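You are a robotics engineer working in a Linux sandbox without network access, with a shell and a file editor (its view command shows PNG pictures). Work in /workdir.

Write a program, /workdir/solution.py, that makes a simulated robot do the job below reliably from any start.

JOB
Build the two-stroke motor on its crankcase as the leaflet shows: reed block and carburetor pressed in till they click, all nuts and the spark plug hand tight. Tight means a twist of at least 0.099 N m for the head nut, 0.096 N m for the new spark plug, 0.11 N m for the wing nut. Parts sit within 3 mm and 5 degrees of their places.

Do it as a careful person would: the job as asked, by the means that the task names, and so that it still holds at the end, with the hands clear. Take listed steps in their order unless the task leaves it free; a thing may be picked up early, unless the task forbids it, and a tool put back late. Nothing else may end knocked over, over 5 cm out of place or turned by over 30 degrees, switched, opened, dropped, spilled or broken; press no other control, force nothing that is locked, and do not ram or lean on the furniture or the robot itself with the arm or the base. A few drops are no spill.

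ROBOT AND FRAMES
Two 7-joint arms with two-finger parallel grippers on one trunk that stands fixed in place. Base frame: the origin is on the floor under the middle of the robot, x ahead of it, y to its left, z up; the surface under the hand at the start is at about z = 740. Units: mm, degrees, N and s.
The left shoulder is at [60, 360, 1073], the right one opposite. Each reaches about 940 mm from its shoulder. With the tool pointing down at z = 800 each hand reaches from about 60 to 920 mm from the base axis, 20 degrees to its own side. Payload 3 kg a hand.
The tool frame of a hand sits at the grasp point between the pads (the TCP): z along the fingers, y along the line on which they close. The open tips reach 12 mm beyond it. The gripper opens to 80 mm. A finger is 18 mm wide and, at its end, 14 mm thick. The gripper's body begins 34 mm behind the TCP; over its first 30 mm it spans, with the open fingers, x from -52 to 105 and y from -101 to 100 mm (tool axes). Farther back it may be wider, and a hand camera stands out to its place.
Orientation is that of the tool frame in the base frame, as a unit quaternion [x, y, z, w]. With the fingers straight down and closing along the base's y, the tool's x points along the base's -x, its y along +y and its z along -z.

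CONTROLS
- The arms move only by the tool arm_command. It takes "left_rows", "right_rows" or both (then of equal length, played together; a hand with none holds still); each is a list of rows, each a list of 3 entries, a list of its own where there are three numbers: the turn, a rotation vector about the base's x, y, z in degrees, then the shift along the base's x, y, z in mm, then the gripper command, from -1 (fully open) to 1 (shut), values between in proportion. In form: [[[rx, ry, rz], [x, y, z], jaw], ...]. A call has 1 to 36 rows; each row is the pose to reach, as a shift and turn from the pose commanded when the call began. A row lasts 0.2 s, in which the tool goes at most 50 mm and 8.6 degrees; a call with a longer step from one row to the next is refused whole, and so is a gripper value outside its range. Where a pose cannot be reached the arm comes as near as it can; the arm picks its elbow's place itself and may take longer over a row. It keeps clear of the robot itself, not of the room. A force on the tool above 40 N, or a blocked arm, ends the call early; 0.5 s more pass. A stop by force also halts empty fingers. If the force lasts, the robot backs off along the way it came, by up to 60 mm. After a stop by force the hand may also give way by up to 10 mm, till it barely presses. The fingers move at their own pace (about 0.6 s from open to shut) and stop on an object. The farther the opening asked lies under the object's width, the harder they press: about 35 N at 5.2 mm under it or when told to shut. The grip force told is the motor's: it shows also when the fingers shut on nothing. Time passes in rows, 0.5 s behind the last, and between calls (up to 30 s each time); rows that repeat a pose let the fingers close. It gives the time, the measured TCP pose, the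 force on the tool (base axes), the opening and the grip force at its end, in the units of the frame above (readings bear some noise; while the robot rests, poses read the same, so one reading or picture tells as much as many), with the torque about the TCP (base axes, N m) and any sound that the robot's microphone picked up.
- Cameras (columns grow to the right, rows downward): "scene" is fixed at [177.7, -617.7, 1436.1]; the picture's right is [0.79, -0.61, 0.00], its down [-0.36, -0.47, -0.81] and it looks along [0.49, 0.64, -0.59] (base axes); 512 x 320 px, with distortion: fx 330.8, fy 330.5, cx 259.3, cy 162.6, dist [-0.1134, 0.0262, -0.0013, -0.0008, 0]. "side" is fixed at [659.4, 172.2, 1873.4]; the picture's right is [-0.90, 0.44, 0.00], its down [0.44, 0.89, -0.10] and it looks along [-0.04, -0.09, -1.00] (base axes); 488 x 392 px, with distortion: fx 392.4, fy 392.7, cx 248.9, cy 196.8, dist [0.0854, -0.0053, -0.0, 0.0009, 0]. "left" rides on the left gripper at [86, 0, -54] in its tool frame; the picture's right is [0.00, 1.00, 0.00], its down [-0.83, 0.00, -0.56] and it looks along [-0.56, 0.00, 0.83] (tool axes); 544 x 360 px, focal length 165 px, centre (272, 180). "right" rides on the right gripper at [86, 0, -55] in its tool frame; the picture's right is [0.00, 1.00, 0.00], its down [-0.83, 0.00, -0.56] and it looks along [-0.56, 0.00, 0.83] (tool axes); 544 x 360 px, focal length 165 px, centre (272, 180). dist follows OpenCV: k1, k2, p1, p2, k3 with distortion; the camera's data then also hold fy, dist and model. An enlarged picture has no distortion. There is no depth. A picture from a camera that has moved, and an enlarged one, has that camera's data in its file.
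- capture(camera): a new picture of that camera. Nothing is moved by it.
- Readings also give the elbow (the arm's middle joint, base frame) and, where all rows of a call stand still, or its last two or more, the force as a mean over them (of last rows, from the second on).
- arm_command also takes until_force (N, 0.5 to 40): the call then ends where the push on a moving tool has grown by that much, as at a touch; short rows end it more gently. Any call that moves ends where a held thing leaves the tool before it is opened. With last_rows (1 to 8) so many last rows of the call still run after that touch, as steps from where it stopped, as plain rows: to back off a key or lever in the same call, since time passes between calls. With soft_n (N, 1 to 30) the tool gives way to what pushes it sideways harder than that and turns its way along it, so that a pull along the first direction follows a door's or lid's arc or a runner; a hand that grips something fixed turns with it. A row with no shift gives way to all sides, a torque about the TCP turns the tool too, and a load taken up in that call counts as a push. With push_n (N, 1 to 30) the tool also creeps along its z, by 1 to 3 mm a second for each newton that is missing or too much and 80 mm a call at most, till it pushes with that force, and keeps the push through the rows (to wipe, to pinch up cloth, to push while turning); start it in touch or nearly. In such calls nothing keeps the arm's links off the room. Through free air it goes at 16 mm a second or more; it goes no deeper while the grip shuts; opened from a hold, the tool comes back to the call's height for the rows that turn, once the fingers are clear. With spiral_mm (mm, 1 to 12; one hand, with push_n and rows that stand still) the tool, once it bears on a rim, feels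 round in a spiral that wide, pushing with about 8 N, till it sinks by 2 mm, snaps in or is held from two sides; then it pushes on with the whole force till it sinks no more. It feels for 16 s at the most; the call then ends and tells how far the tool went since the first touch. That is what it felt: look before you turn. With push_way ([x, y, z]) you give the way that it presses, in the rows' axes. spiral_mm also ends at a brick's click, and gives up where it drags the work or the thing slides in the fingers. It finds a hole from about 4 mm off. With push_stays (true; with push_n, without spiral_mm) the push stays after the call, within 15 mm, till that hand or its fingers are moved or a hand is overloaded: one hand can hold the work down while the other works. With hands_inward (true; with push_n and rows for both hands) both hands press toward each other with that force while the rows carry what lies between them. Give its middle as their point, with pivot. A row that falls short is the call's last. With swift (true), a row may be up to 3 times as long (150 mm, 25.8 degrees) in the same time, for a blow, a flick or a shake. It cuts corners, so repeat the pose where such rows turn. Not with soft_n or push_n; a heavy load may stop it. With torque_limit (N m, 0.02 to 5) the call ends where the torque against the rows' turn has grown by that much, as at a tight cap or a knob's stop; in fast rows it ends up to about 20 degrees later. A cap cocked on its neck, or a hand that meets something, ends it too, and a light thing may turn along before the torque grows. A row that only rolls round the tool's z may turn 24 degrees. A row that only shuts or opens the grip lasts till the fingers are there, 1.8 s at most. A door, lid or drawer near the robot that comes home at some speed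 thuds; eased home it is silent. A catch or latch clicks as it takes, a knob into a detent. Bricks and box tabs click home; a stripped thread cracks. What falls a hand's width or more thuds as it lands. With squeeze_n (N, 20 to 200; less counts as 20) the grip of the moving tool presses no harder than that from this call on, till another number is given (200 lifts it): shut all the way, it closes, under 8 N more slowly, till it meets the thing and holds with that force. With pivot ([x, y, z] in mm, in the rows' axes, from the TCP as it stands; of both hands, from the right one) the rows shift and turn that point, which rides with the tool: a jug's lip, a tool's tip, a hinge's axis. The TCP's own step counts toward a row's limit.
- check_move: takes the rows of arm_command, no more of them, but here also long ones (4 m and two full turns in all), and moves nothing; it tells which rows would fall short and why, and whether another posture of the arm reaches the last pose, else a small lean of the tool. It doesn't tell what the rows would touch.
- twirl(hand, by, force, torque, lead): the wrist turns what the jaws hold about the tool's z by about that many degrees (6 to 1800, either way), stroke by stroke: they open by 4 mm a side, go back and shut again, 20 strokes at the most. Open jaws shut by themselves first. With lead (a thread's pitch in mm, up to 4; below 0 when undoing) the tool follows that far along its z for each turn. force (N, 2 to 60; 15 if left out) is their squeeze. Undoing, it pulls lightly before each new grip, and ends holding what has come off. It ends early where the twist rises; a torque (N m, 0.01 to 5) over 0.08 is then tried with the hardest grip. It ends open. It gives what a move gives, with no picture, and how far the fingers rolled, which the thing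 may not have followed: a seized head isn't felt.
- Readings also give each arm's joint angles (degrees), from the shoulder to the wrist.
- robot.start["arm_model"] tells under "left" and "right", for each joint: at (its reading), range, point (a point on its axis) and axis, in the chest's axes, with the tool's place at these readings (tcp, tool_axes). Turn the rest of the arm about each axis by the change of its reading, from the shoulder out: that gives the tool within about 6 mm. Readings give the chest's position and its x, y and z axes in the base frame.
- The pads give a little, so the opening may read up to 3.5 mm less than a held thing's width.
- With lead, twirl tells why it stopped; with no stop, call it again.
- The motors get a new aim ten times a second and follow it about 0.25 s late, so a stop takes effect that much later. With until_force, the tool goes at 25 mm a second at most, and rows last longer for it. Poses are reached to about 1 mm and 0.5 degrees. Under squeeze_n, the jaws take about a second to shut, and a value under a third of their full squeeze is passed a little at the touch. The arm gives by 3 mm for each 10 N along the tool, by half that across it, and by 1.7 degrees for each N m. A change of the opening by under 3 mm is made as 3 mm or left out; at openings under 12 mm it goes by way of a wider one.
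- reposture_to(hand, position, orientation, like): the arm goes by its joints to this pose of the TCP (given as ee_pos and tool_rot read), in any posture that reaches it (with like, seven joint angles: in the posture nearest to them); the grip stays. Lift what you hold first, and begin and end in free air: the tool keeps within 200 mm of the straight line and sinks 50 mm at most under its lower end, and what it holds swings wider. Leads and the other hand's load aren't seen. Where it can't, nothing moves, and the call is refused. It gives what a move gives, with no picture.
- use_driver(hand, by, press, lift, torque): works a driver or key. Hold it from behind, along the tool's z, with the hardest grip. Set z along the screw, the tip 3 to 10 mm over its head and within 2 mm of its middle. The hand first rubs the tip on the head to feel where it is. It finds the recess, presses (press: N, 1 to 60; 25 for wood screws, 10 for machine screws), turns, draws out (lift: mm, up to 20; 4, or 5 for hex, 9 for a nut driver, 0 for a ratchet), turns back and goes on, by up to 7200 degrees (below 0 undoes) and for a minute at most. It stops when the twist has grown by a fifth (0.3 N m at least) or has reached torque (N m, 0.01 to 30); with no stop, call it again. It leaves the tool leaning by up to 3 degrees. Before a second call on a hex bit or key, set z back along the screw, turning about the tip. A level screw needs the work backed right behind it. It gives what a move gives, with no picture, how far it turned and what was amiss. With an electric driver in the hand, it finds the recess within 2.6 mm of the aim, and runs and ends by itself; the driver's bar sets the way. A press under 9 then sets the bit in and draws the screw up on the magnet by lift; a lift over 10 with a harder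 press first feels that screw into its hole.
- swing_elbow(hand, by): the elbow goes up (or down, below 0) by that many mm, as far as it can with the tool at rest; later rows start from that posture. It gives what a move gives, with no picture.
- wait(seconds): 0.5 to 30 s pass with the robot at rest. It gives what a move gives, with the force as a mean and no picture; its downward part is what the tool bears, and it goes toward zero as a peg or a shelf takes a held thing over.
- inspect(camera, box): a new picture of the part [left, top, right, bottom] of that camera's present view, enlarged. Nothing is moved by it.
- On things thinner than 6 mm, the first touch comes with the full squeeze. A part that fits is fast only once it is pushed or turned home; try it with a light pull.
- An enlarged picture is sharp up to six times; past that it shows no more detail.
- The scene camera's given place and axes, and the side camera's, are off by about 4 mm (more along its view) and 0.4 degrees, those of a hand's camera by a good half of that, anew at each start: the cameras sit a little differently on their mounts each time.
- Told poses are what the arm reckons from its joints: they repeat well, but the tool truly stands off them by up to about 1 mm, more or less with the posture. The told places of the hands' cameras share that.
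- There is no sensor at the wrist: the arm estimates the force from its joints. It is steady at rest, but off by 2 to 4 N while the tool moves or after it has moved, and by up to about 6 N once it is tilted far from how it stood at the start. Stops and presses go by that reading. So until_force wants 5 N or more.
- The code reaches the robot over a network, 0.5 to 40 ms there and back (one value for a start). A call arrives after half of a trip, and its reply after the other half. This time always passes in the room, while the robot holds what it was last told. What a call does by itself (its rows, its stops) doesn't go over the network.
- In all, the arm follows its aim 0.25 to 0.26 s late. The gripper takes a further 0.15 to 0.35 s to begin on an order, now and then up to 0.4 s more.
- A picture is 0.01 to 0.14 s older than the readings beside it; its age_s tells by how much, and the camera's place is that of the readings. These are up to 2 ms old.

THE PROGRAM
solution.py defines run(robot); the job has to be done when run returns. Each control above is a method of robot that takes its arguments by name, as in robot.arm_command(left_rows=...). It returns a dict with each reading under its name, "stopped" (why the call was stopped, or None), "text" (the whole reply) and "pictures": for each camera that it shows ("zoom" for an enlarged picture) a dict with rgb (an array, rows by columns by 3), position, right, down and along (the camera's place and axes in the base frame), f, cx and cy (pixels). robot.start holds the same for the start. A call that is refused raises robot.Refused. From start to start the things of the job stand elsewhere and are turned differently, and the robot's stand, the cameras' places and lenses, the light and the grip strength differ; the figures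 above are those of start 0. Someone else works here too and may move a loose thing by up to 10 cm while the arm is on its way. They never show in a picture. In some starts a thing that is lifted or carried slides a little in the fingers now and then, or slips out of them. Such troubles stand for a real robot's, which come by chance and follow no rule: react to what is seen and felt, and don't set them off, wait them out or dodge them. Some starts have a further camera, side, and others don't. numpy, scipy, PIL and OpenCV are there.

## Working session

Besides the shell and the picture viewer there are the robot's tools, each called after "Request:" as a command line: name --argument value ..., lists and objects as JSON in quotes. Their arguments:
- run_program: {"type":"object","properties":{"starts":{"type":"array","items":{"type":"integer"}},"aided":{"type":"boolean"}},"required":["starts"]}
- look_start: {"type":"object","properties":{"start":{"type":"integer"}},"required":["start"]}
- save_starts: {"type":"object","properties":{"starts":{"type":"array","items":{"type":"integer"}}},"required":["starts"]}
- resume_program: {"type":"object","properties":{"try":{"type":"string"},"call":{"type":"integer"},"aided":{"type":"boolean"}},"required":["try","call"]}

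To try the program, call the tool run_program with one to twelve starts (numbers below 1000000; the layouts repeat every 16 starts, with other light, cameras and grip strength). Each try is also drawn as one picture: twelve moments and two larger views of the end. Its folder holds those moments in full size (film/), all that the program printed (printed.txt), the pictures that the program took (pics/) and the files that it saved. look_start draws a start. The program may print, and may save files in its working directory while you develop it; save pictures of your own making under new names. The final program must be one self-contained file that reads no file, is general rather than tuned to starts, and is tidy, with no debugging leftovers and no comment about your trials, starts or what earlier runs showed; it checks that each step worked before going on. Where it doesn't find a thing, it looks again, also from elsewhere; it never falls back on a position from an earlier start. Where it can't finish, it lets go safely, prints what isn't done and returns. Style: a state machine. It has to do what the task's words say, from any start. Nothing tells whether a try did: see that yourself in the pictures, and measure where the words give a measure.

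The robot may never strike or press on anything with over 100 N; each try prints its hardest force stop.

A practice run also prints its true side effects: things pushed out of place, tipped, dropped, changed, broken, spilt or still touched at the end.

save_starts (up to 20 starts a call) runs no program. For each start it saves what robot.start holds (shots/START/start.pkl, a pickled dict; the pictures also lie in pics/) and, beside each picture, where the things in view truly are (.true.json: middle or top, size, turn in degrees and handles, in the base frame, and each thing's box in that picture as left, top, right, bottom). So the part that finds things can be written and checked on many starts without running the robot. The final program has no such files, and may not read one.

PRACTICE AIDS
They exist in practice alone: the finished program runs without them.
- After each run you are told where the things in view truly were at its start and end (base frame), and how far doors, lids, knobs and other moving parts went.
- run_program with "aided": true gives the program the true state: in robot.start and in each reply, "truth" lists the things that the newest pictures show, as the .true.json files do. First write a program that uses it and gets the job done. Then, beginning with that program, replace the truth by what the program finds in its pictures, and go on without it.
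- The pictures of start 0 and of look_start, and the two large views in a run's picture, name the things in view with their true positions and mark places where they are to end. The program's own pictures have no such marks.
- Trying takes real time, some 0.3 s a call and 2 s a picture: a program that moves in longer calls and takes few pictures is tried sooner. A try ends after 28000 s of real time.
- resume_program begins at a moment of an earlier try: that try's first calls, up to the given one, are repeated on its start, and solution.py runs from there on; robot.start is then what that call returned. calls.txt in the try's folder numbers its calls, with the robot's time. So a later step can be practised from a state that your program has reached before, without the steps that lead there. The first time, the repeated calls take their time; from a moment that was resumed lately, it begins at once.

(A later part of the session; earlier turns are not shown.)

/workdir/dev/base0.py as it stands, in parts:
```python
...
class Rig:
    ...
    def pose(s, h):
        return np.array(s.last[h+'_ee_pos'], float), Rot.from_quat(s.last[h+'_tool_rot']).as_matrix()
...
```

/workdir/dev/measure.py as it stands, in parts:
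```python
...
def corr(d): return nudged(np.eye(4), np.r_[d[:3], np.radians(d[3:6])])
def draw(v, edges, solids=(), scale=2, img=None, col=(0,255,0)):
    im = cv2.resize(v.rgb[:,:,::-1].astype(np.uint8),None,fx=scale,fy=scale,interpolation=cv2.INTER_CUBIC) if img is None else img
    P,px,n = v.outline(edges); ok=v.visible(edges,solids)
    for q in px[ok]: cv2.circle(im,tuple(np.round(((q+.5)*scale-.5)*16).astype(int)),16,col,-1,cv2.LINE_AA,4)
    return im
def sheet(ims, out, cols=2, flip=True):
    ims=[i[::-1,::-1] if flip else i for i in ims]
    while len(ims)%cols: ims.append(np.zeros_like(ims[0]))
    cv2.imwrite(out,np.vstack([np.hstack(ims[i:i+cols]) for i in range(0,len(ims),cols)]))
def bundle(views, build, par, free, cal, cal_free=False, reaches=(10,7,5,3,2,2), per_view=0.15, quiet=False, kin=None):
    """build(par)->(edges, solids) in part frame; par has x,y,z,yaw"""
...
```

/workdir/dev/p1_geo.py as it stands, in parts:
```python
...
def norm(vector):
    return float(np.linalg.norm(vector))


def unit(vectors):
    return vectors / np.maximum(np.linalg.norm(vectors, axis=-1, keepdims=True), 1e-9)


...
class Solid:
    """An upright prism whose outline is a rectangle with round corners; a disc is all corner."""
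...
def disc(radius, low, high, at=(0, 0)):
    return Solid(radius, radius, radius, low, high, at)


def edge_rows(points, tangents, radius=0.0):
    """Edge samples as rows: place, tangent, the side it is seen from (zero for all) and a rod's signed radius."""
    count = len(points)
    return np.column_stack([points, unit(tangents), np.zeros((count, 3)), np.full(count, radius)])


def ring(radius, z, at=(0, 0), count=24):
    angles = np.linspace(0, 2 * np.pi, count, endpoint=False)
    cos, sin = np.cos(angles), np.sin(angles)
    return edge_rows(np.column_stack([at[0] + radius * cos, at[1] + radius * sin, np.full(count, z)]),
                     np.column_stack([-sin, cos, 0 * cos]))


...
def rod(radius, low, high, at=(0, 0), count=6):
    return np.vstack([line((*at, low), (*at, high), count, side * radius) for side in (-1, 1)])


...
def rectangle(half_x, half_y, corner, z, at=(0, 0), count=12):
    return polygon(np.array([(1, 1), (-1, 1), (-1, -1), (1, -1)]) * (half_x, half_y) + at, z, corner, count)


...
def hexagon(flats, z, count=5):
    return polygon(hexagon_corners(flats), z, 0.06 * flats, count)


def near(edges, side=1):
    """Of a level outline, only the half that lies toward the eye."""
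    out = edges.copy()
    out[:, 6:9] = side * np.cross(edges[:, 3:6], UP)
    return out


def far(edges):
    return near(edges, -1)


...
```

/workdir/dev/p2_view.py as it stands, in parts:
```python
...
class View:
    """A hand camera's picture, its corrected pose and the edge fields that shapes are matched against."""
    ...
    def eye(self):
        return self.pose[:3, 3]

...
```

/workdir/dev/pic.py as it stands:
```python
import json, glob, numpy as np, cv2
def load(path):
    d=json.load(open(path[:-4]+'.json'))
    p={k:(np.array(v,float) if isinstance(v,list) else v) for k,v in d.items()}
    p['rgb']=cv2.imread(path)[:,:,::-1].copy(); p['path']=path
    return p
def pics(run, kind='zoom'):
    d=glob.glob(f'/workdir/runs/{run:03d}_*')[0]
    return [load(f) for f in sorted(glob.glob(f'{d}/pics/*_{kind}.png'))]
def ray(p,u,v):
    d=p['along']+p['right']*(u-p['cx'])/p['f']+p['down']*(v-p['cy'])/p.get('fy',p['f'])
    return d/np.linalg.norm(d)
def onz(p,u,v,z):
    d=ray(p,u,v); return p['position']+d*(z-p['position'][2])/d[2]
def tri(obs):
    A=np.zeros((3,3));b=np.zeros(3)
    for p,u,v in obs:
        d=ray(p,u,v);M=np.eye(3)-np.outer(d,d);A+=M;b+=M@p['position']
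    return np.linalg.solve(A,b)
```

View /workdir/pics/m.png

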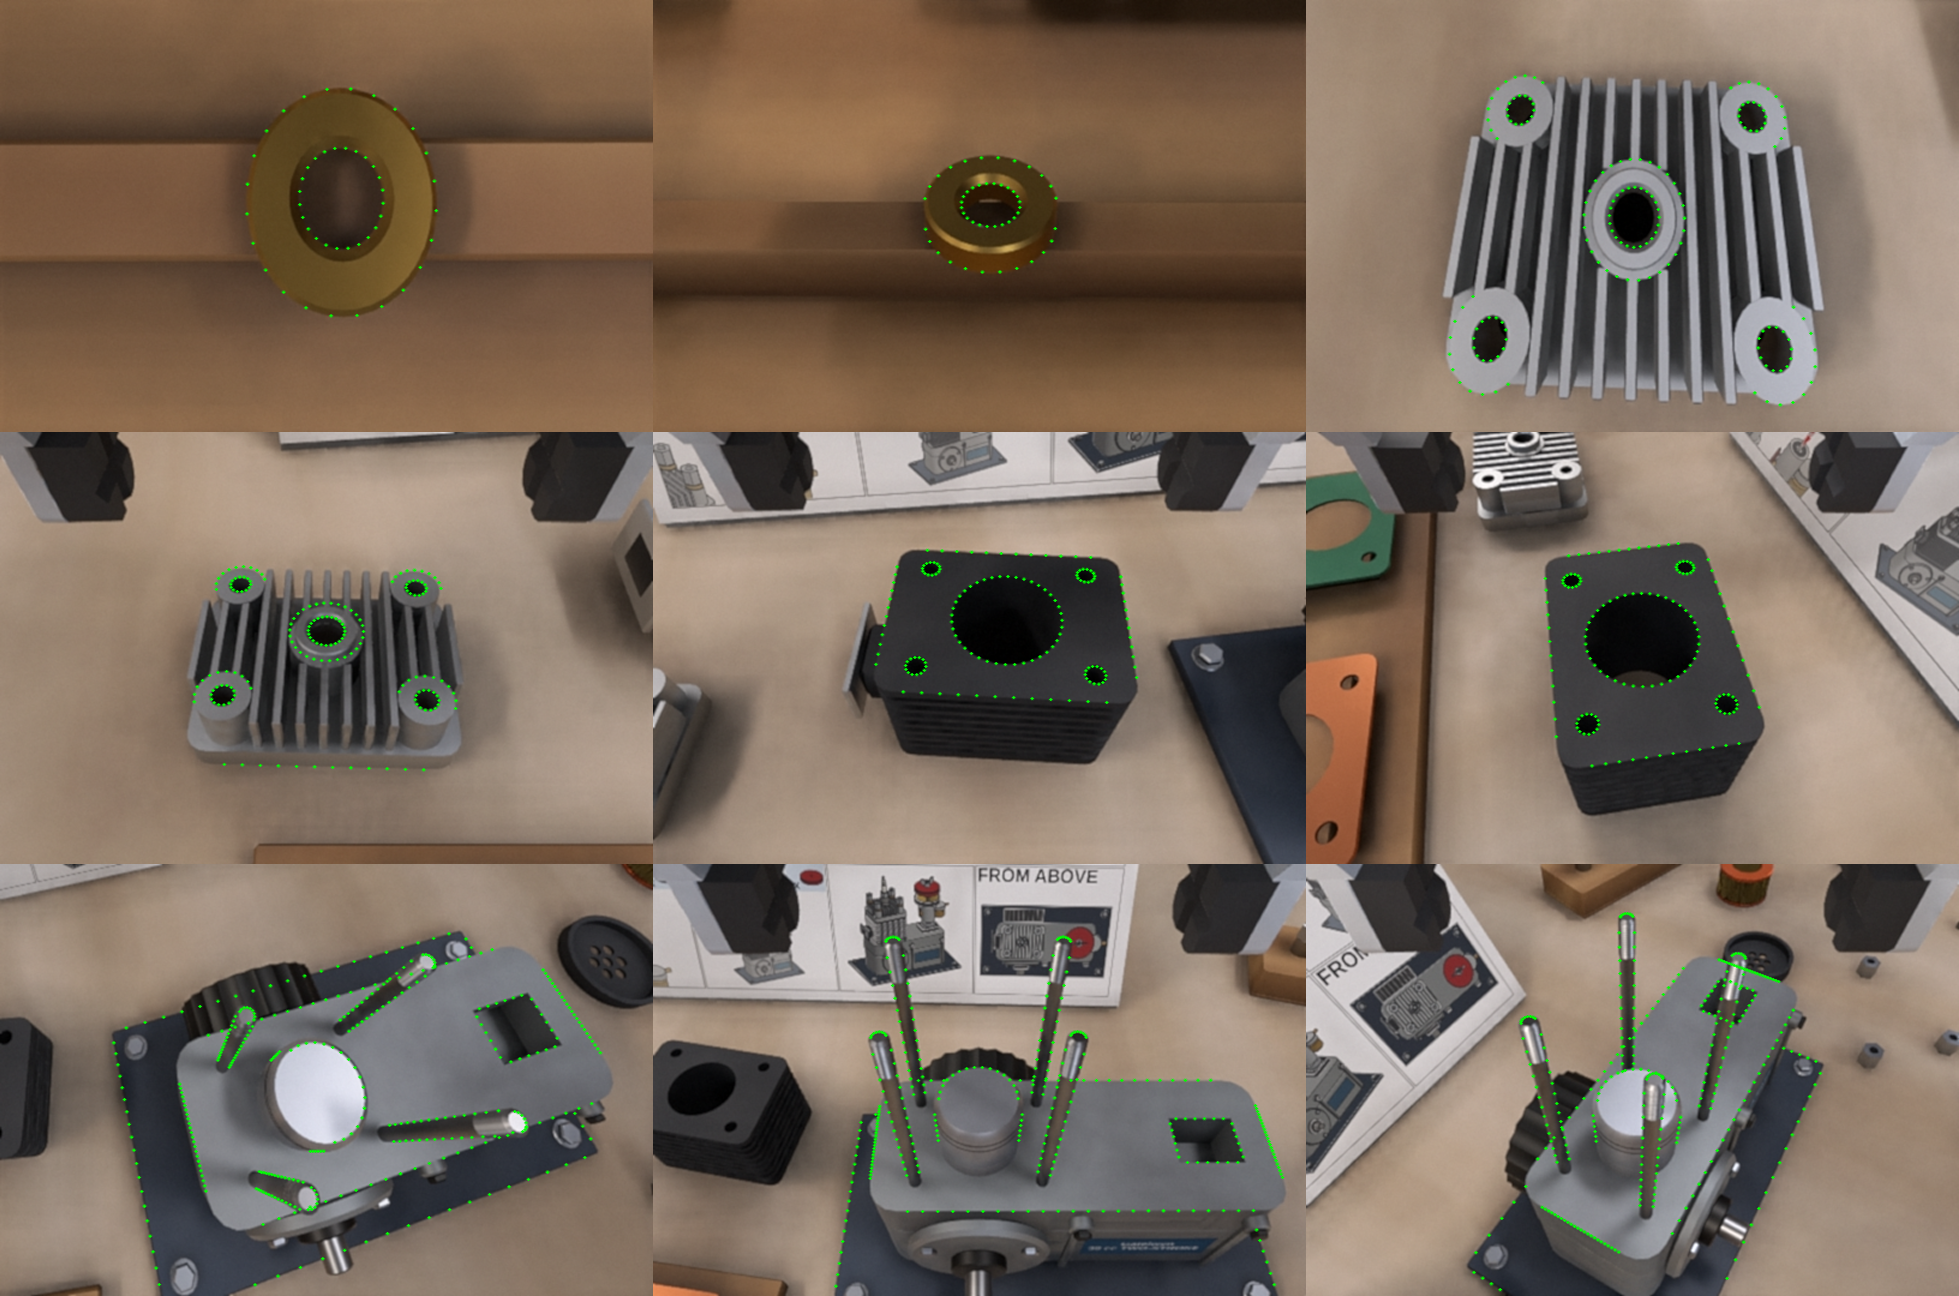

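```bash
cd /workdir; cat > dev/m3.py <<'EOF'
exec(open('/workdir/dev/measure.py').read())
Z=pics(5)
V=lambda idx:[View(Z[i+2],np.eye(4)) for i in idx]
ST=[(a*27,b*20) for a in(-1,1) for b in(-1,1)]
ims=[]
def eng(p):
    e=[rod(p['rs'],5,p['L']-16,(a*p['sx'],b*p['sy']),14) for a in(-1,1) for b in(-1,1)]+[rod(p['r2'],p['L']-12,p['L']-2,s,5) for s in ST]
    e+=[far(ring(p['rt'],p['L'],s,16)) for s in ST]
    e+=[rectangle(p['dx'],p['dy'],14,0,(p['dc'],0),24),rectangle(p['px'],p['py'],1,0,(p['pc'],0),10),far(ring(p['rp'],p['hp'],count=30)),rod(p['rp2'],3,p['hp']-5,count=6)]
    e+=[rectangle(p['bx'],p['by'],3,p['bz'],(p['bc'],p['bv']),20)]
    return np.vstack(e),[Solid(p['dx'],p['dy'],12,-70,0,(p['dc'],0)),disc(17,0,p['hp']-2)]
vs=V(range(27,35)); par=dict(x=734,y=81,z=820.5,yaw=-90,rs=2.6,r2=3,L=92.4,sx=27,sy=20,rt=2.1,dx=88,dy=33,dc=42,px=14.2,py=11.2,pc=102,rp=15.5,rp2=17.7,hp=33,bx=115,by=62,bz=-76,bc=40,bv=0)
p,c,E,S=bundle(vs,eng,par,['x','y','z','yaw'],np.zeros(6),True,reaches=(16,12,8,5,3))
p,c,E,S=bundle(vs,eng,p,list(par),c,True,reaches=(3,2,2))
def dish(p):
    return np.vstack([ring(p['ro'],p['h'],count=50),ring(p['ri'],p['h'],count=50),near(ring(p['rb'],0,count=50)),near(ring(p['rh'],p['t'],count=16))]+[near(ring(p['r6'],p['t'],(p['d']*np.cos(a),p['d']*np.sin(a)),16)) for a in np.arange(6)*np.pi/3]),[]
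vs=V(range(47,50)); par=dict(x=754,y=-153,z=740,yaw=-104,ro=28,ri=25,h=11,rb=28,rh=3,t=3,r6=3,d=9)
p,_,E,S=bundle(vs,dish,par,list(par),c,reaches=(14,10,8,5,3,2,2)); ims+=[draw(v,E,S,1.2) for v in vs[:2]]
def filt(p):
    return np.vstack([far(ring(p['ro'],p['h'],count=50)),ring(p['ri'],p['h'],count=50),near(ring(p['rb'],0,count=50))]),[]
vs=V(range(50,53)); par=dict(x=804,y=-238,z=740,yaw=0,ro=23,ri=13,h=28,rb=23)
p,_,E,S=bundle(vs,filt,par,[k for k in par if k!='yaw'],c,reaches=(14,10,8,5,3,2,2)); ims+=[draw(v,E,S,1.2) for v in vs[1:2]]
def cover(p):
    return np.vstack([far(ring(p['ro'],p['h2'],count=50)),ring(p['ri'],p['h'],count=20),near(ring(p['ro'],0,count=50))]),[]
vs=V(range(53,56)); par=dict(x=721,y=-350,z=740,yaw=0,ro=28,ri=3,h=9,h2=9)
p,_,E,S=bundle(vs,cover,par,[k for k in par if k!='yaw'],c,reaches=(14,10,8,5,3,2,2)); ims+=[draw(v,E,S,1.2) for v in vs[:2]]
def nut(p):
    return np.vstack([hexagon(p['f'],p['h']),ring(p['ri'],p['h'],count=20),near(hexagon(p['f'],0))]),[]
vs=V(range(59,62)); par=dict(x=614,y=-288,z=740,yaw=-33,f=13,ri=3,h=12)
p,_,E,S=bundle(vs,nut,par,list(par),c,reaches=(20,14,10,8,5,3,2,2)); ims+=[draw(v,E,S,1.2) for v in vs[1:2]]
def wing(p):
    return np.vstack([ring(p['ro'],p['h'],count=30),ring(p['ri'],p['h'],count=20),near(ring(p['rb'],0))]),[]
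vs=V([56,57,58,62]); 
print(tri([(Z[59],543-(363-0),359-(1327-1080)),(Z[60],543-(730-544),359-(1358-1080))]))
q=tri([(Z[59],543-(363-0),359-(1327-1080)),(Z[60],543-(730-544),359-(1358-1080))])
par=dict(x=q[0],y=q[1],z=740,yaw=0,ro=5.3,ri=2.9,h=8,rb=5.6)
p,_,E,S=bundle(vs,wing,par,[k for k in par if k!='yaw'],c,reaches=(20,14,10,8,5,3,2,2)); ims+=[draw(v,E,S,1.2) for v in vs[1:4]]
sheet(ims,'pics/m.png',3)
EOF
time python3 dev/m3.py
```

```text
{'x': 734.25, 'y': 80.62, 'z': 817.3, 'yaw': -89.8}
 cal [-3.04 -1.19 -2.15  0.09  0.09 -0.4 ]  med res [0.26 0.27 0.42 0.17 0.44 0.34 0.37 0.18] offs [0.17 0.27 0.34 0.05 0.12 0.15 0.15 0.08]
{'x': 734.22, 'y': 80.6, 'z': 816.45, 'yaw': -89.75, 'rs': 2.72, 'r2': 2.95, 'L': 91.8, 'sx': 26.99, 'sy': 20.0, 'rt': 2.91, 'dx': 88.04, 'dy': 33.09, 'dc': 41.9, 'px': 14.43, 'py': 11.42, 'pc': 101.9, 'rp': 15.43, 'rp2': 17.8, 'hp': 33.4, 'bx': 115.03, 'by': 62.07, 'bz': -75.45, 'bc': 39.87, 'bv': -0.09}
 cal [-3.18 -1.41 -1.81  0.13  0.13 -0.38]  med res [0.16 0.17 0.33 0.13 0.16 0.14 0.1  0.12] offs [0.13 0.25 0.26 0.08 0.1  0.12 0.1  0.06]
{'x': 753.9, 'y': -153.06, 'z': 736.5, 'yaw': -104.23, 'ro': 27.97, 'ri': 27.97, 'h': 10.58, 'rb': 27.91, 'rh': 3.41, 't': 7.21, 'r6': 2.93, 'd': 8.15}
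 cal [-3.18 -1.41 -1.81  0.13  0.13 -0.38]  med res [0.19 0.23 0.22] offs [0.35 0.27 0.16]
{'x': 803.21, 'y': -237.97, 'z': 737.12, 'ro': 23.51, 'ri': 12.89, 'h': 26.8, 'rb': 23.42}
 cal [-3.18 -1.41 -1.81  0.13  0.13 -0.38]  med res [0.14 0.19 0.13] offs [0.09 0.14 0.14]
{'x': 720.53, 'y': -349.65, 'z': 737.08, 'ro': 27.89, 'ri': 2.88, 'h': 8.88, 'h2': 8.48}
 cal [-3.18 -1.41 -1.81  0.13  0.13 -0.38]  med res [0.15 0.12 0.35] offs [0.14 0.08 0.19]
{'x': 613.99, 'y': -287.74, 'z': 735.2, 'yaw': -3.3, 'f': 13.06, 'ri': 3.19, 'h': 13.44}
 cal [-3.18 -1.41 -1.81  0.13  0.13 -0.38]  med res [0.14 0.1  0.16] offs [0.01 0.07 0.07]
[ 647.19 -373.52  748.47]
{'x': 648.72, 'y': -375.12, 'z': 735.27, 'ro': 4.43, 'ri': 4.45, 'h': 11.33, 'rb': 3.59}
 cal [-3.18 -1.41 -1.81  0.13  0.13 -0.38]  med res [0.86 0.96 0.74 0.84] offs [0.12 0.06 0.05 0.08]
real	0m10.214s
user	0m15.994s
sys	0m0.076s
```

View /workdir/pics/m.png

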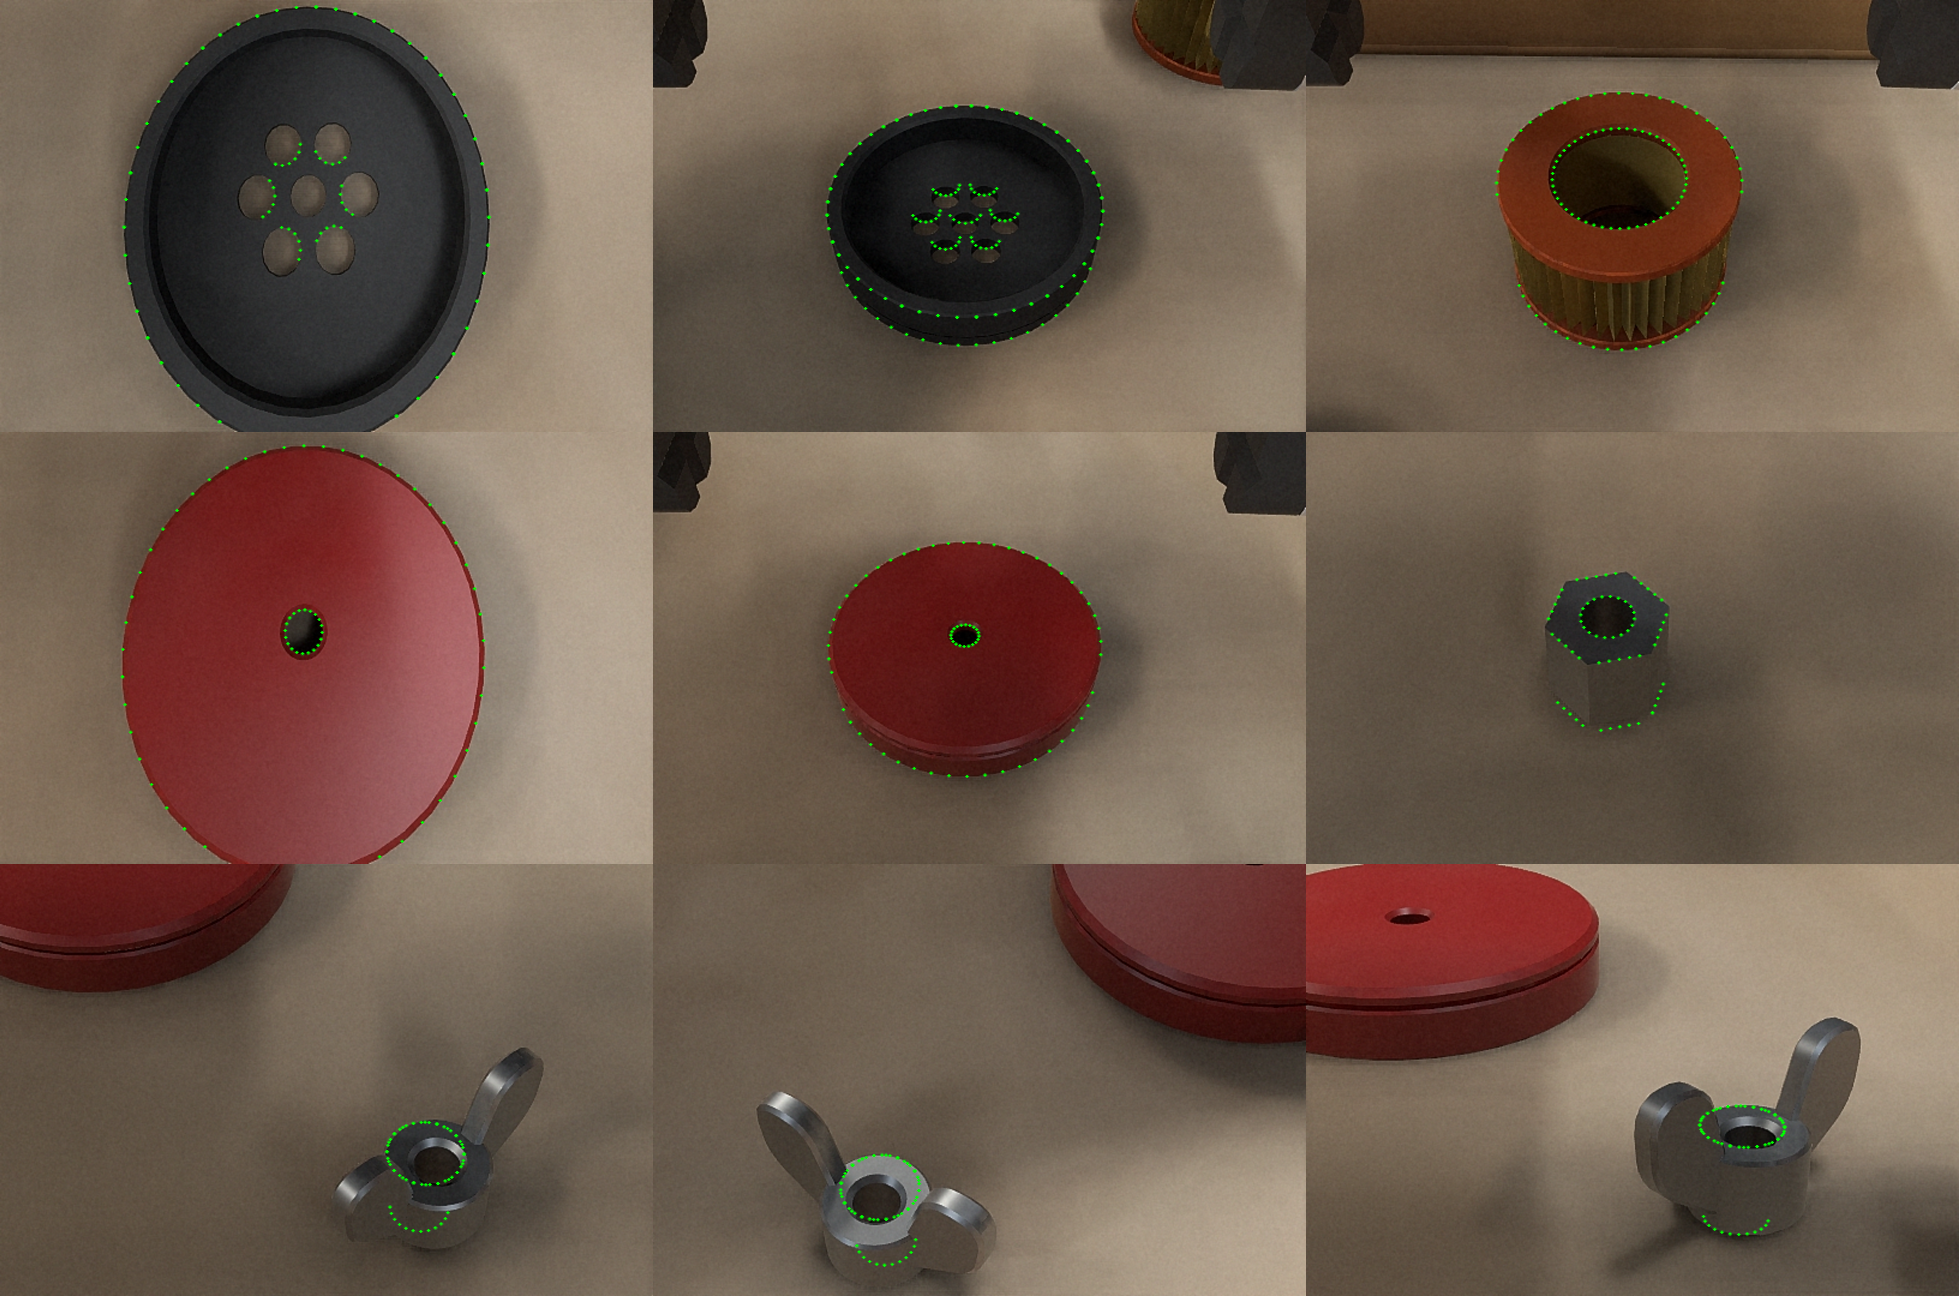

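```bash
cd /workdir; cat > dev/m4.py <<'EOF'
exec(open('/workdir/dev/measure.py').read())
Z=pics(5)
V=lambda idx:[View(Z[i+2],np.eye(4)) for i in idx]
c=np.array([-3.18,0.5,-4.6,.13,.13,-.38])
def T(*obs):
    A=np.zeros((3,3));b=np.zeros(3)
    for i,u,v in obs:
        w=View(Z[i+2],corr(c)); d=unit(w.pose[:3,:3]@np.r_[(np.array([543-u,359-v])-w.centre)/w.focal,1]); M=np.eye(3)-np.outer(d,d);A+=M;b+=M@w.eye
    return np.linalg.solve(A,b)
top=T((43,237,96),(44,220,89),(45,257,64),(46,222,46)); body=T((43,223,176),(44,229,176),(45,258,152),(46,225,174)); bowl=T((43,290,190),(44,295,194),(45,272,218),(46,298,205))
print(top,body,bowl)
ims=[]
def carb(p):
    e=[rod(p['rs'],p['hb']+3,p['L']-14,count=8),rod(p['r2'],p['L']-11,p['L']-2,count=4),far(ring(p['r2'],p['L'],count=14)),ring(p['rb'],p['hb'],count=40),ring(p['rk'],p['hb'],count=30),ring(p['rc'],p['hb'],count=16),rod(p['rb'],2,p['hb']-2,count=8),near(ring(p['rb'],0,count=40)),
       ring(p['rw'],p['hw'],(p['dw'],0),36),near(ring(p['rw'],p['hw2'],(p['dw'],0),36)),near(ring(p['rv'],p['hv'],(p['dw'],0),36))]
    return np.vstack(e),[disc(p['rb'],0,p['hb']),disc(p['rw'],p['hw2'],p['hw'],(p['dw'],0)),disc(p['rv'],p['hv'],p['hw'],(p['dw'],0))]
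vs=V(range(43,47)); par=dict(x=body[0],y=body[1],z=768,yaw=-106,rs=2.2,r2=2.5,L=83,hb=body[2]-768,rb=12.5,rk=8.5,rc=4,rw=12.5,hw=bowl[2]-768,dw=norm((bowl-body)[:2]),hw2=bowl[2]-774,rv=11,hv=4)
p,c2,E,S=bundle(vs,carb,par,['x','y','z','yaw'],c,reaches=(8,5,3))
p,c2,E,S=bundle(vs,carb,p,list(par),c,reaches=(5,4,3,2,2)); ims+=[draw(v,E,S,1.2) for v in vs[1:4]]
def reed(p):
    e=[ring(p['ro'],p['h'],count=40),ring(p['ri'],p['h'],count=40),near(ring(p['rc'],p['c1'],count=40)),near(ring(p['rc'],p['c0'],count=40)),far(rectangle(p['hx'],p['hy'],5,p['t'])),near(rectangle(p['hx'],p['hy'],5,0))]
    return np.vstack(e),[disc(p['ro'],0,p['h']),Solid(p['hx'],p['hy'],4,0,p['t'])]
vs=V(range(39,43)); par=dict(x=909.5,y=-227,z=768,yaw=-106,ro=15,ri=11.5,h=19,rc=15.5,c1=16,c0=10,hx=21,hy=18,t=7)
p,c2,E,S=bundle(vs,reed,par,['x','y','z','yaw'],c,reaches=(10,8,5,3))
p,c2,E,S=bundle(vs,reed,p,list(par),c,reaches=(5,4,3,2,2)); ims+=[draw(v,E,S,1.2) for v in vs[1:4]]
def plug(p):
    e=[hexagon(p['f'],p['h1']),near(hexagon(p['f'],p['h0'])),rod(p['r0'],1,p['h0']-1,count=5),near(ring(p['r0'],0)),rod(p['r1'],p['h1']+2,p['h1']+12,count=6),rod(p['r2'],p['L']-6,p['L']-1,count=4),far(ring(p['r2'],p['L'],count=14))]
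    return np.vstack(e),[disc(p['f']/2,p['h0'],p['h1']),disc(p['r1'],0,p['L']-8)]
vs=V([35,37,38,39]); par=dict(x=928.5,y=-164,z=768,yaw=-106+30,f=16,h1=21,h0=12,r0=7,r1=5,r2=3,L=54)
p,c2,E,S=bundle(vs,plug,par,['x','y','z','yaw'],c,reaches=(10,8,5,3))
p,c2,E,S=bundle(vs,plug,p,list(par),c,reaches=(5,4,3,2,2)); ims+=[draw(v,E,S,1.2) for v in vs[1:4]]
sheet(ims,'pics/m.png',3)
# wing nut: triangulated points
f=lambda i,X,Y,ox,oy:(i,X-ox,Y-oy)
print('hole',T(f(57,363,1327,0,1080),f(58,730,1358,544,1080),f(62,370,1664,0,1440)))
print('wing tip far',T(f(57,440,1238,0,1080),f(58,646,1276,544,1080),f(62,445,1571,0,1440)))
print('wing tip near',T(f(57,300,1343,0,1080),f(58,806,1358,544,1080),f(62,305,1628,0,1440)))
EOF
time python3 dev/m4.py
```

```text
[ 889.89 -296.47  850.  ] [ 888.8  -296.05  807.42] [ 881.69 -322.06  795.6 ]
{'x': 887.87, 'y': -295.75, 'z': 768.23, 'yaw': -108.79}
 cal [-3.18  0.5  -4.6   0.13  0.13 -0.38]  med res [1.33 1.12 1.5  1.51] offs [0.16 0.05 0.11 0.13]
{'x': 889.35, 'y': -296.24, 'z': 765.59, 'yaw': -106.46, 'rs': 2.27, 'r2': 2.38, 'L': 84.73, 'hb': 42.14, 'rb': 13.99, 'rk': 10.08, 'rc': 4.74, 'rw': 14.82, 'hw': 29.74, 'dw': 26.05, 'hw2': 22.82, 'rv': 13.72, 'hv': 6.9}
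 cal [-3.18  0.5  -4.6   0.13  0.13 -0.38]  med res [0.22 0.26 0.21 0.17] offs [0.25 0.25 0.14 0.06]
{'x': 909.7, 'y': -227.07, 'z': 767.58, 'yaw': -105.9}
 cal [-3.18  0.5  -4.6   0.13  0.13 -0.38]  med res [0.6  0.57 0.64 1.05] offs [0.14 0.13 0.06 0.08]
{'x': 909.08, 'y': -226.92, 'z': 765.85, 'yaw': -105.98, 'ro': 15.52, 'ri': 10.4, 'h': 20.47, 'rc': 14.92, 'c1': 15.1, 'c0': 9.51, 'hx': 20.69, 'hy': 16.91, 't': 8.92}
 cal [-3.18  0.5  -4.6   0.13  0.13 -0.38]  med res [0.53 0.44 0.48 0.81] offs [0.07 0.13 0.07 0.07]
{'x': 927.89, 'y': -163.83, 'z': 766.33, 'yaw': -75.74}
 cal [-3.18  0.5  -4.6   0.13  0.13 -0.38]  med res [0.94 0.81 1.28 0.98] offs [0.16 0.23 0.08 0.07]
{'x': 928.5, 'y': -163.92, 'z': 764.81, 'yaw': -75.63, 'f': 16.15, 'h1': 22.33, 'h0': 12.85, 'r0': 7.81, 'r1': 5.44, 'r2': 2.98, 'L': 55.54}
 cal [-3.18  0.5  -4.6   0.13  0.13 -0.38]  med res [0.5  1.09 0.25 0.2 ] offs [0.15 0.18 0.03 0.04]
hole [ 647.84 -376.02  748.95]
wing tip far [ 638.7  -378.91  771.03]
wing tip near [ 658.46 -372.31  742.37]
real	0m6.992s
user	0m12.427s
sys	0m0.076s
```

View /workdir/pics/m.png

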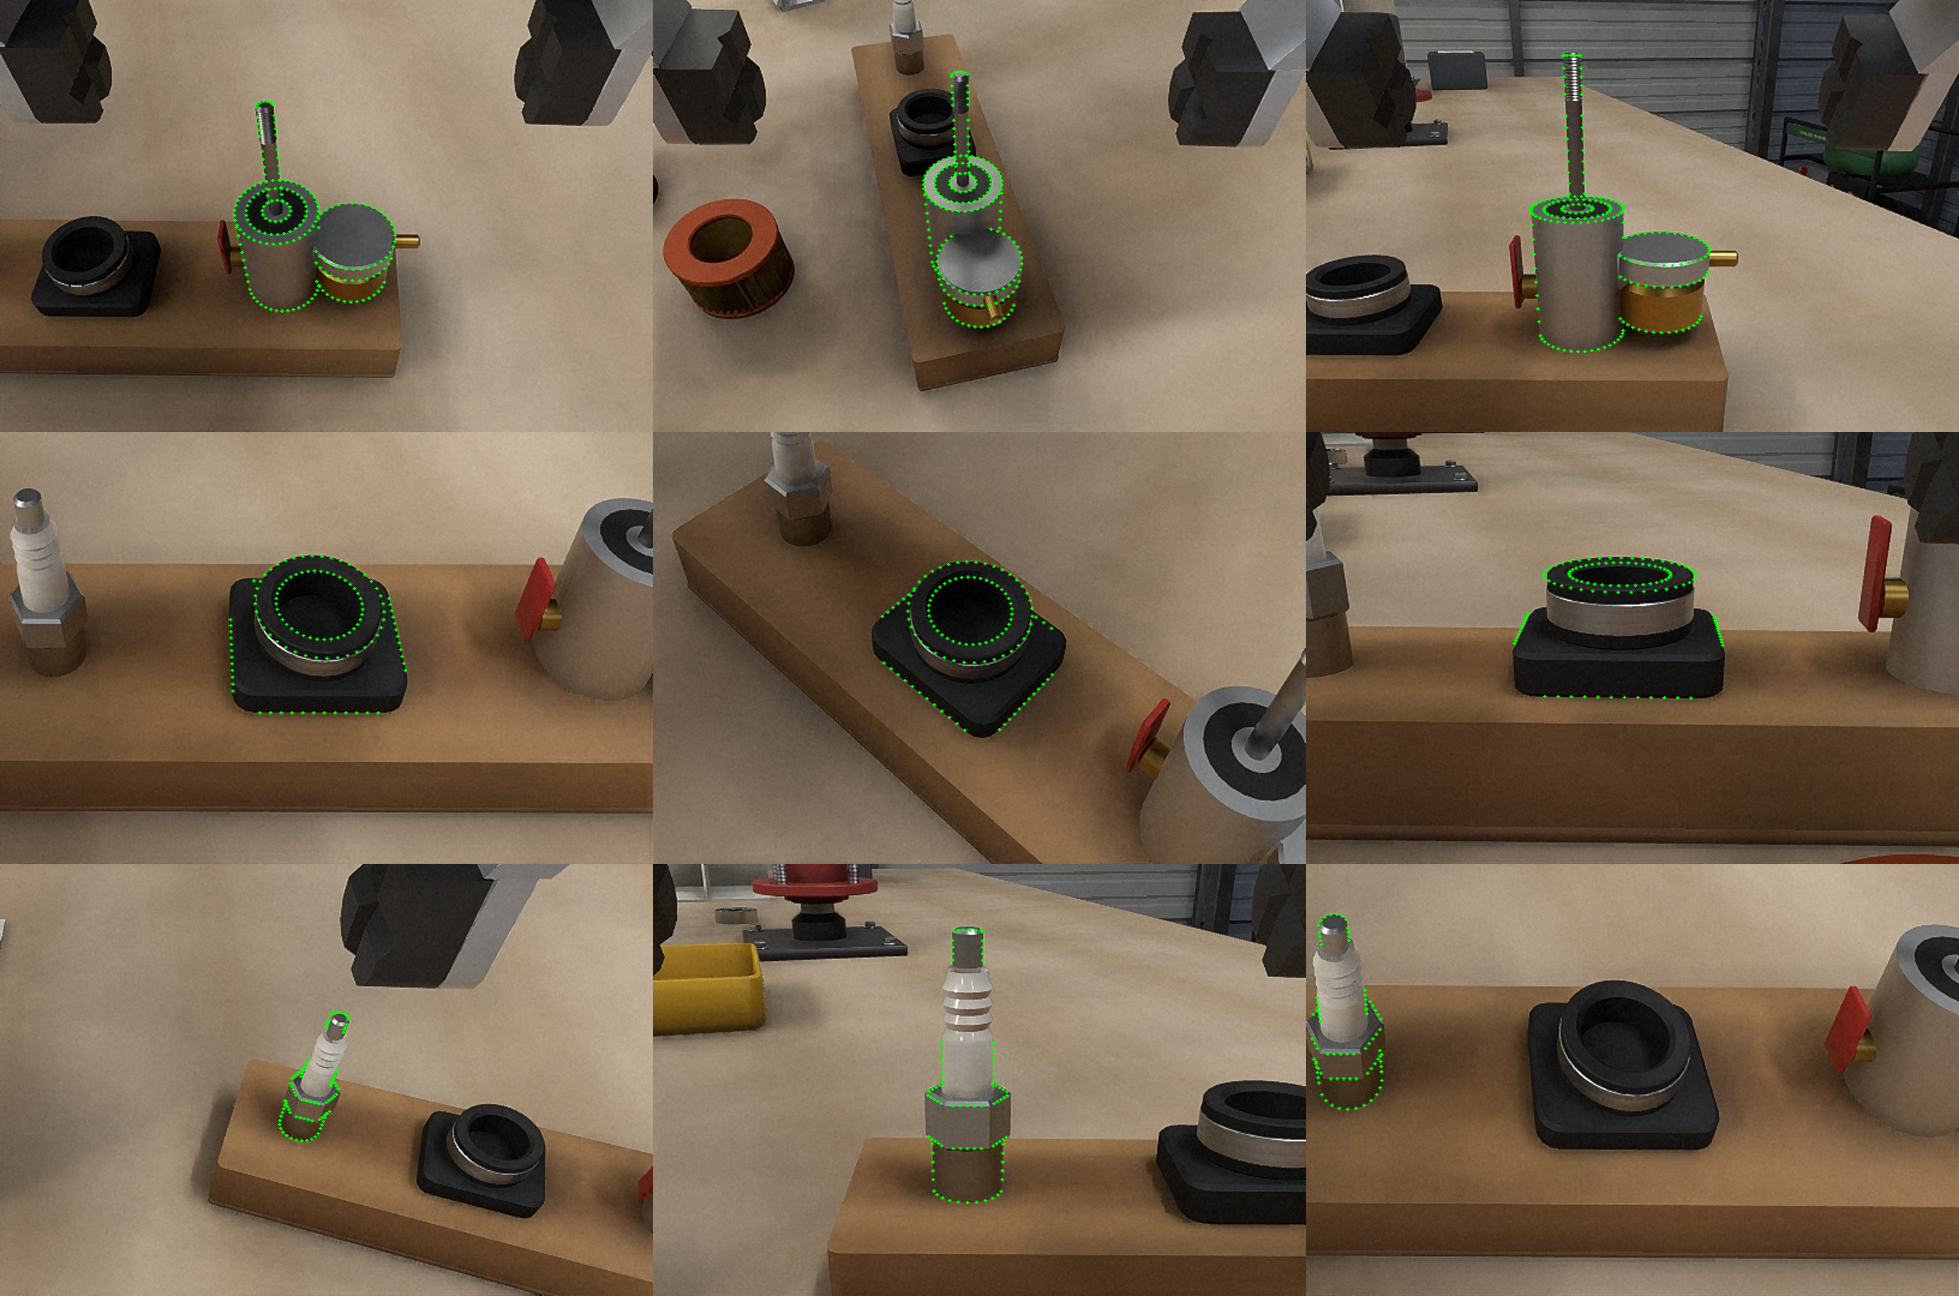

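```bash
cd /workdir; cat > dev/m5.py <<'EOF'
exec(open('/workdir/dev/m4.py').read().split("top=T")[0])
f=lambda i,X,Y,ox,oy:(i,X-ox,Y-oy)
a=T(f(57,440,1238,0,1080),f(58,806,1358,544,1080),f(62,445,1571,0,1440)); b=T(f(57,300,1343,0,1080),f(58,646,1276,544,1080),f(62,305,1628,0,1440)); print(a,b,(a+b)/2,np.degrees(np.arctan2(*(a-b)[1::-1])))
def wing(p):
    e=[far(ring(p['ro'],p['h'],count=24)),ring(p['ri'],p['hi'],count=20),near(ring(p['ro'],0))]
    t=np.radians(np.linspace(-70,130,22)); ca,sa=np.cos(np.radians(p['an'])),np.sin(np.radians(p['an']))
    u,w=p['a']*np.cos(t),p['b']*np.sin(t); du,dw=-p['a']*np.sin(t),p['b']*np.cos(t)
    for s in(-1,1):
        for y in (-1,1):
            P=np.column_stack([s*(p['d']+u*ca-w*sa),0*t+y*p['t'],p['hz']+u*sa+w*ca]); Tn=np.column_stack([s*(du*ca-dw*sa),0*t,du*sa+dw*ca])
            r=edge_rows(P,Tn); out=unit(np.column_stack([Tn[:,2]*s,0*t,-Tn[:,0]*s]))
            e.append(r)
    return np.vstack(e),[disc(p['ro'],0,p['h'])]+[Solid(4.5,p['t'],0,6,16,(s*9.5,0)) for s in(-1,1)]
vs=V([56,57,58,62]); m=(a+b)/2
par=dict(x=647.84,y=-376.02,z=740,yaw=np.degrees(np.arctan2(*(a-b)[1::-1])),ro=5.5,ri=2.6,hi=8.5,h=8.7,d=9.5,hz=11,a=7.5,b=5,an=55,t=1.1)
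p,c2,E,S=bundle(vs,wing,par,['x','y','z','yaw'],c,reaches=(10,8,5,3))
p,c2,E,S=bundle(vs,wing,p,list(par),c,reaches=(8,6,5,4,3,2,2)); ims=[draw(v,E,S,1.5) for v in vs]
sheet(ims,'pics/m.png',2)
EOF
time python3 dev/m5.py
```

```text
[ 653.05 -387.45  758.56] [ 641.65 -364.98  758.48] [ 647.35 -376.22  758.52] -63.09057429025372
{'x': 647.74, 'y': -376.18, 'z': 740.19, 'yaw': -64.45}
 cal [-3.18  0.5  -4.6   0.13  0.13 -0.38]  med res [0.94 0.89 1.41 1.25] offs [0.19 0.14 0.2  0.23]
{'x': 647.77, 'y': -376.21, 'z': 740.04, 'yaw': -64.11, 'ro': 6.3, 'ri': 2.69, 'hi': 8.26, 'h': 8.74, 'd': 10.76, 'hz': 12.74, 'a': 5.61, 'b': 4.68, 'an': 53.11, 't': 1.12}
 cal [-3.18  0.5  -4.6   0.13  0.13 -0.38]  med res [0.63 0.3  0.61 0.57] offs [0.17 0.18 0.25 0.23]
real	0m2.738s
user	0m4.931s
sys	0m0.056s
```

View /workdir/pics/m.png

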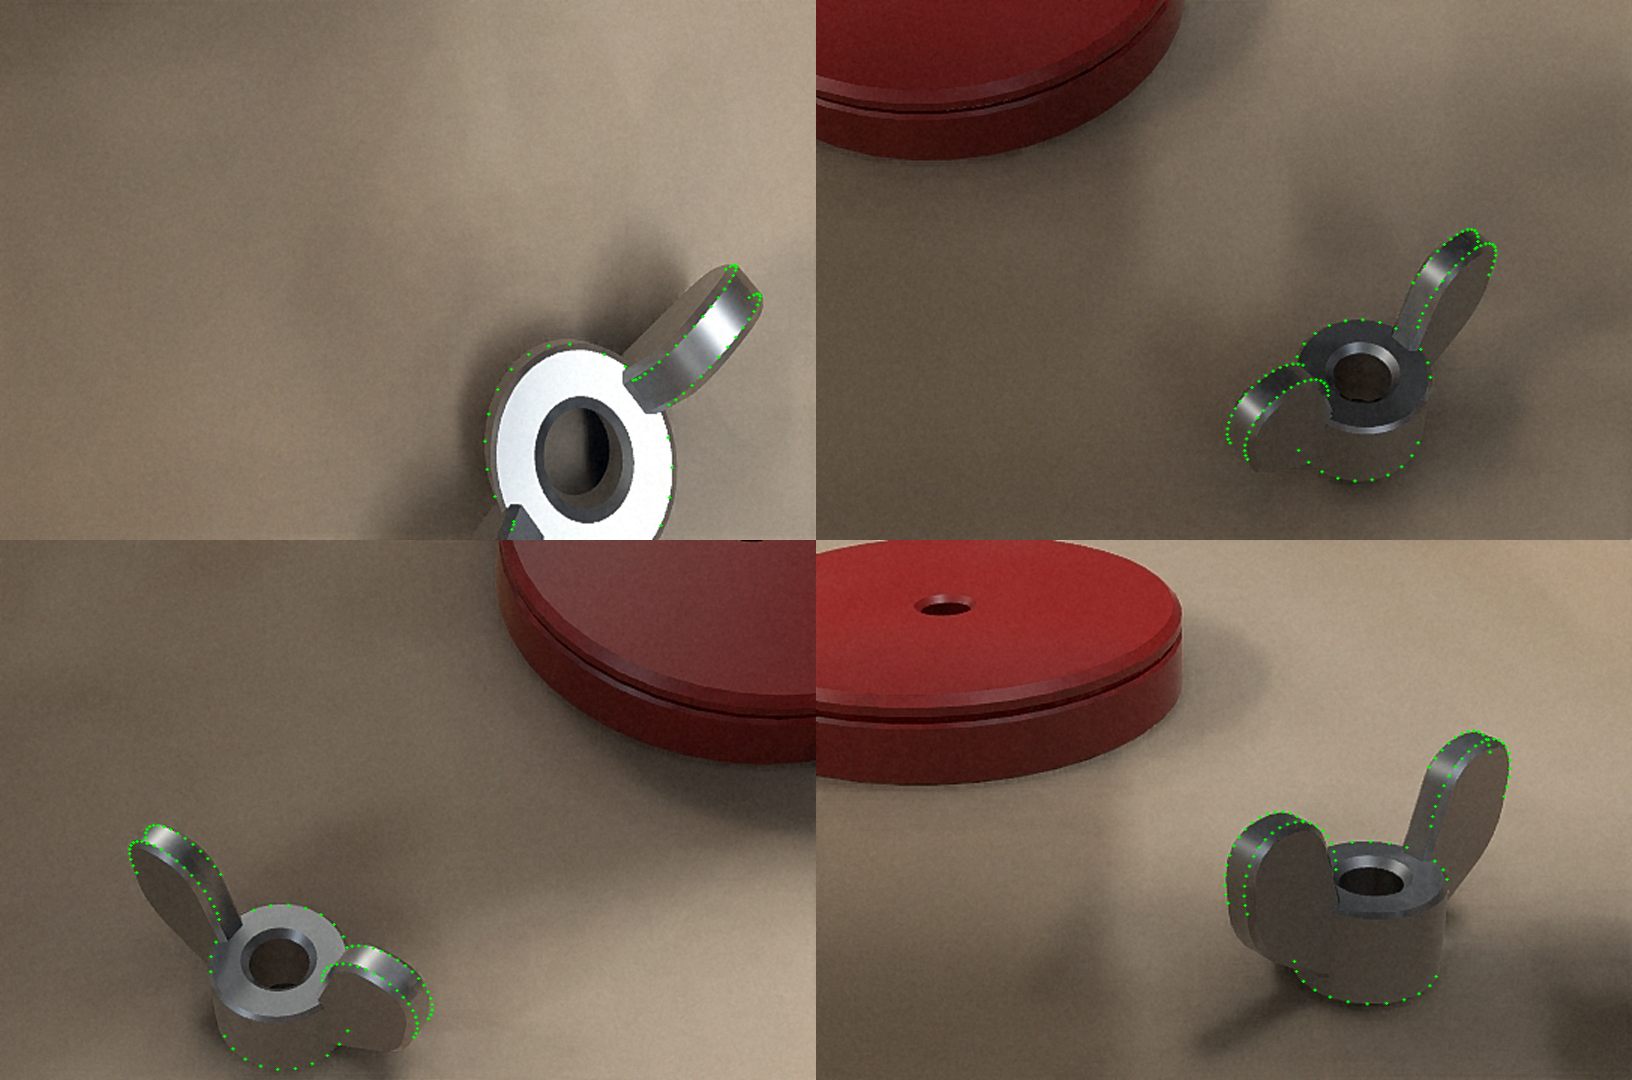

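```bash
cd /workdir; cat > dev/m6.py <<'EOF'
exec(open('/workdir/dev/measure.py').read())
Z=pics(5); Y=pics(3,'left')+pics(3)
c=np.array([1.71,-0.2,-0.38,0.05,-0.09,0.01])
def Tz(pic,u,v,z):
    w=View(pic,corr(c)); d=w.pose[:3,:3]@np.r_[(np.array([543-u,359-v])-w.centre)/w.focal,1]; return w.eye+d*(z-w.eye[2])/d[2]
a=cv2.resize(Y[1]['rgb'][::-1,::-1,::-1],None,fx=2,fy=2,interpolation=cv2.INTER_CUBIC)
b=cv2.resize(pics(2)[4]['rgb'][::-1,::-1,::-1],None,fx=2,fy=2,interpolation=cv2.INTER_CUBIC)
d=cv2.resize(Z[21]['rgb'][::-1,::-1,::-1],None,fx=2,fy=2,interpolation=cv2.INTER_CUBIC)
e=cv2.resize(Z[22]['rgb'][::-1,::-1,::-1],None,fx=2,fy=2,interpolation=cv2.INTER_CUBIC)
cv2.imwrite('pics/m.png',np.vstack([np.hstack([a[:,150:950],b[:,150:950]]),np.hstack([d[:,150:950],e[:,150:950]])]))
EOF
python3 dev/m6.py
```

```text
(no output)
```

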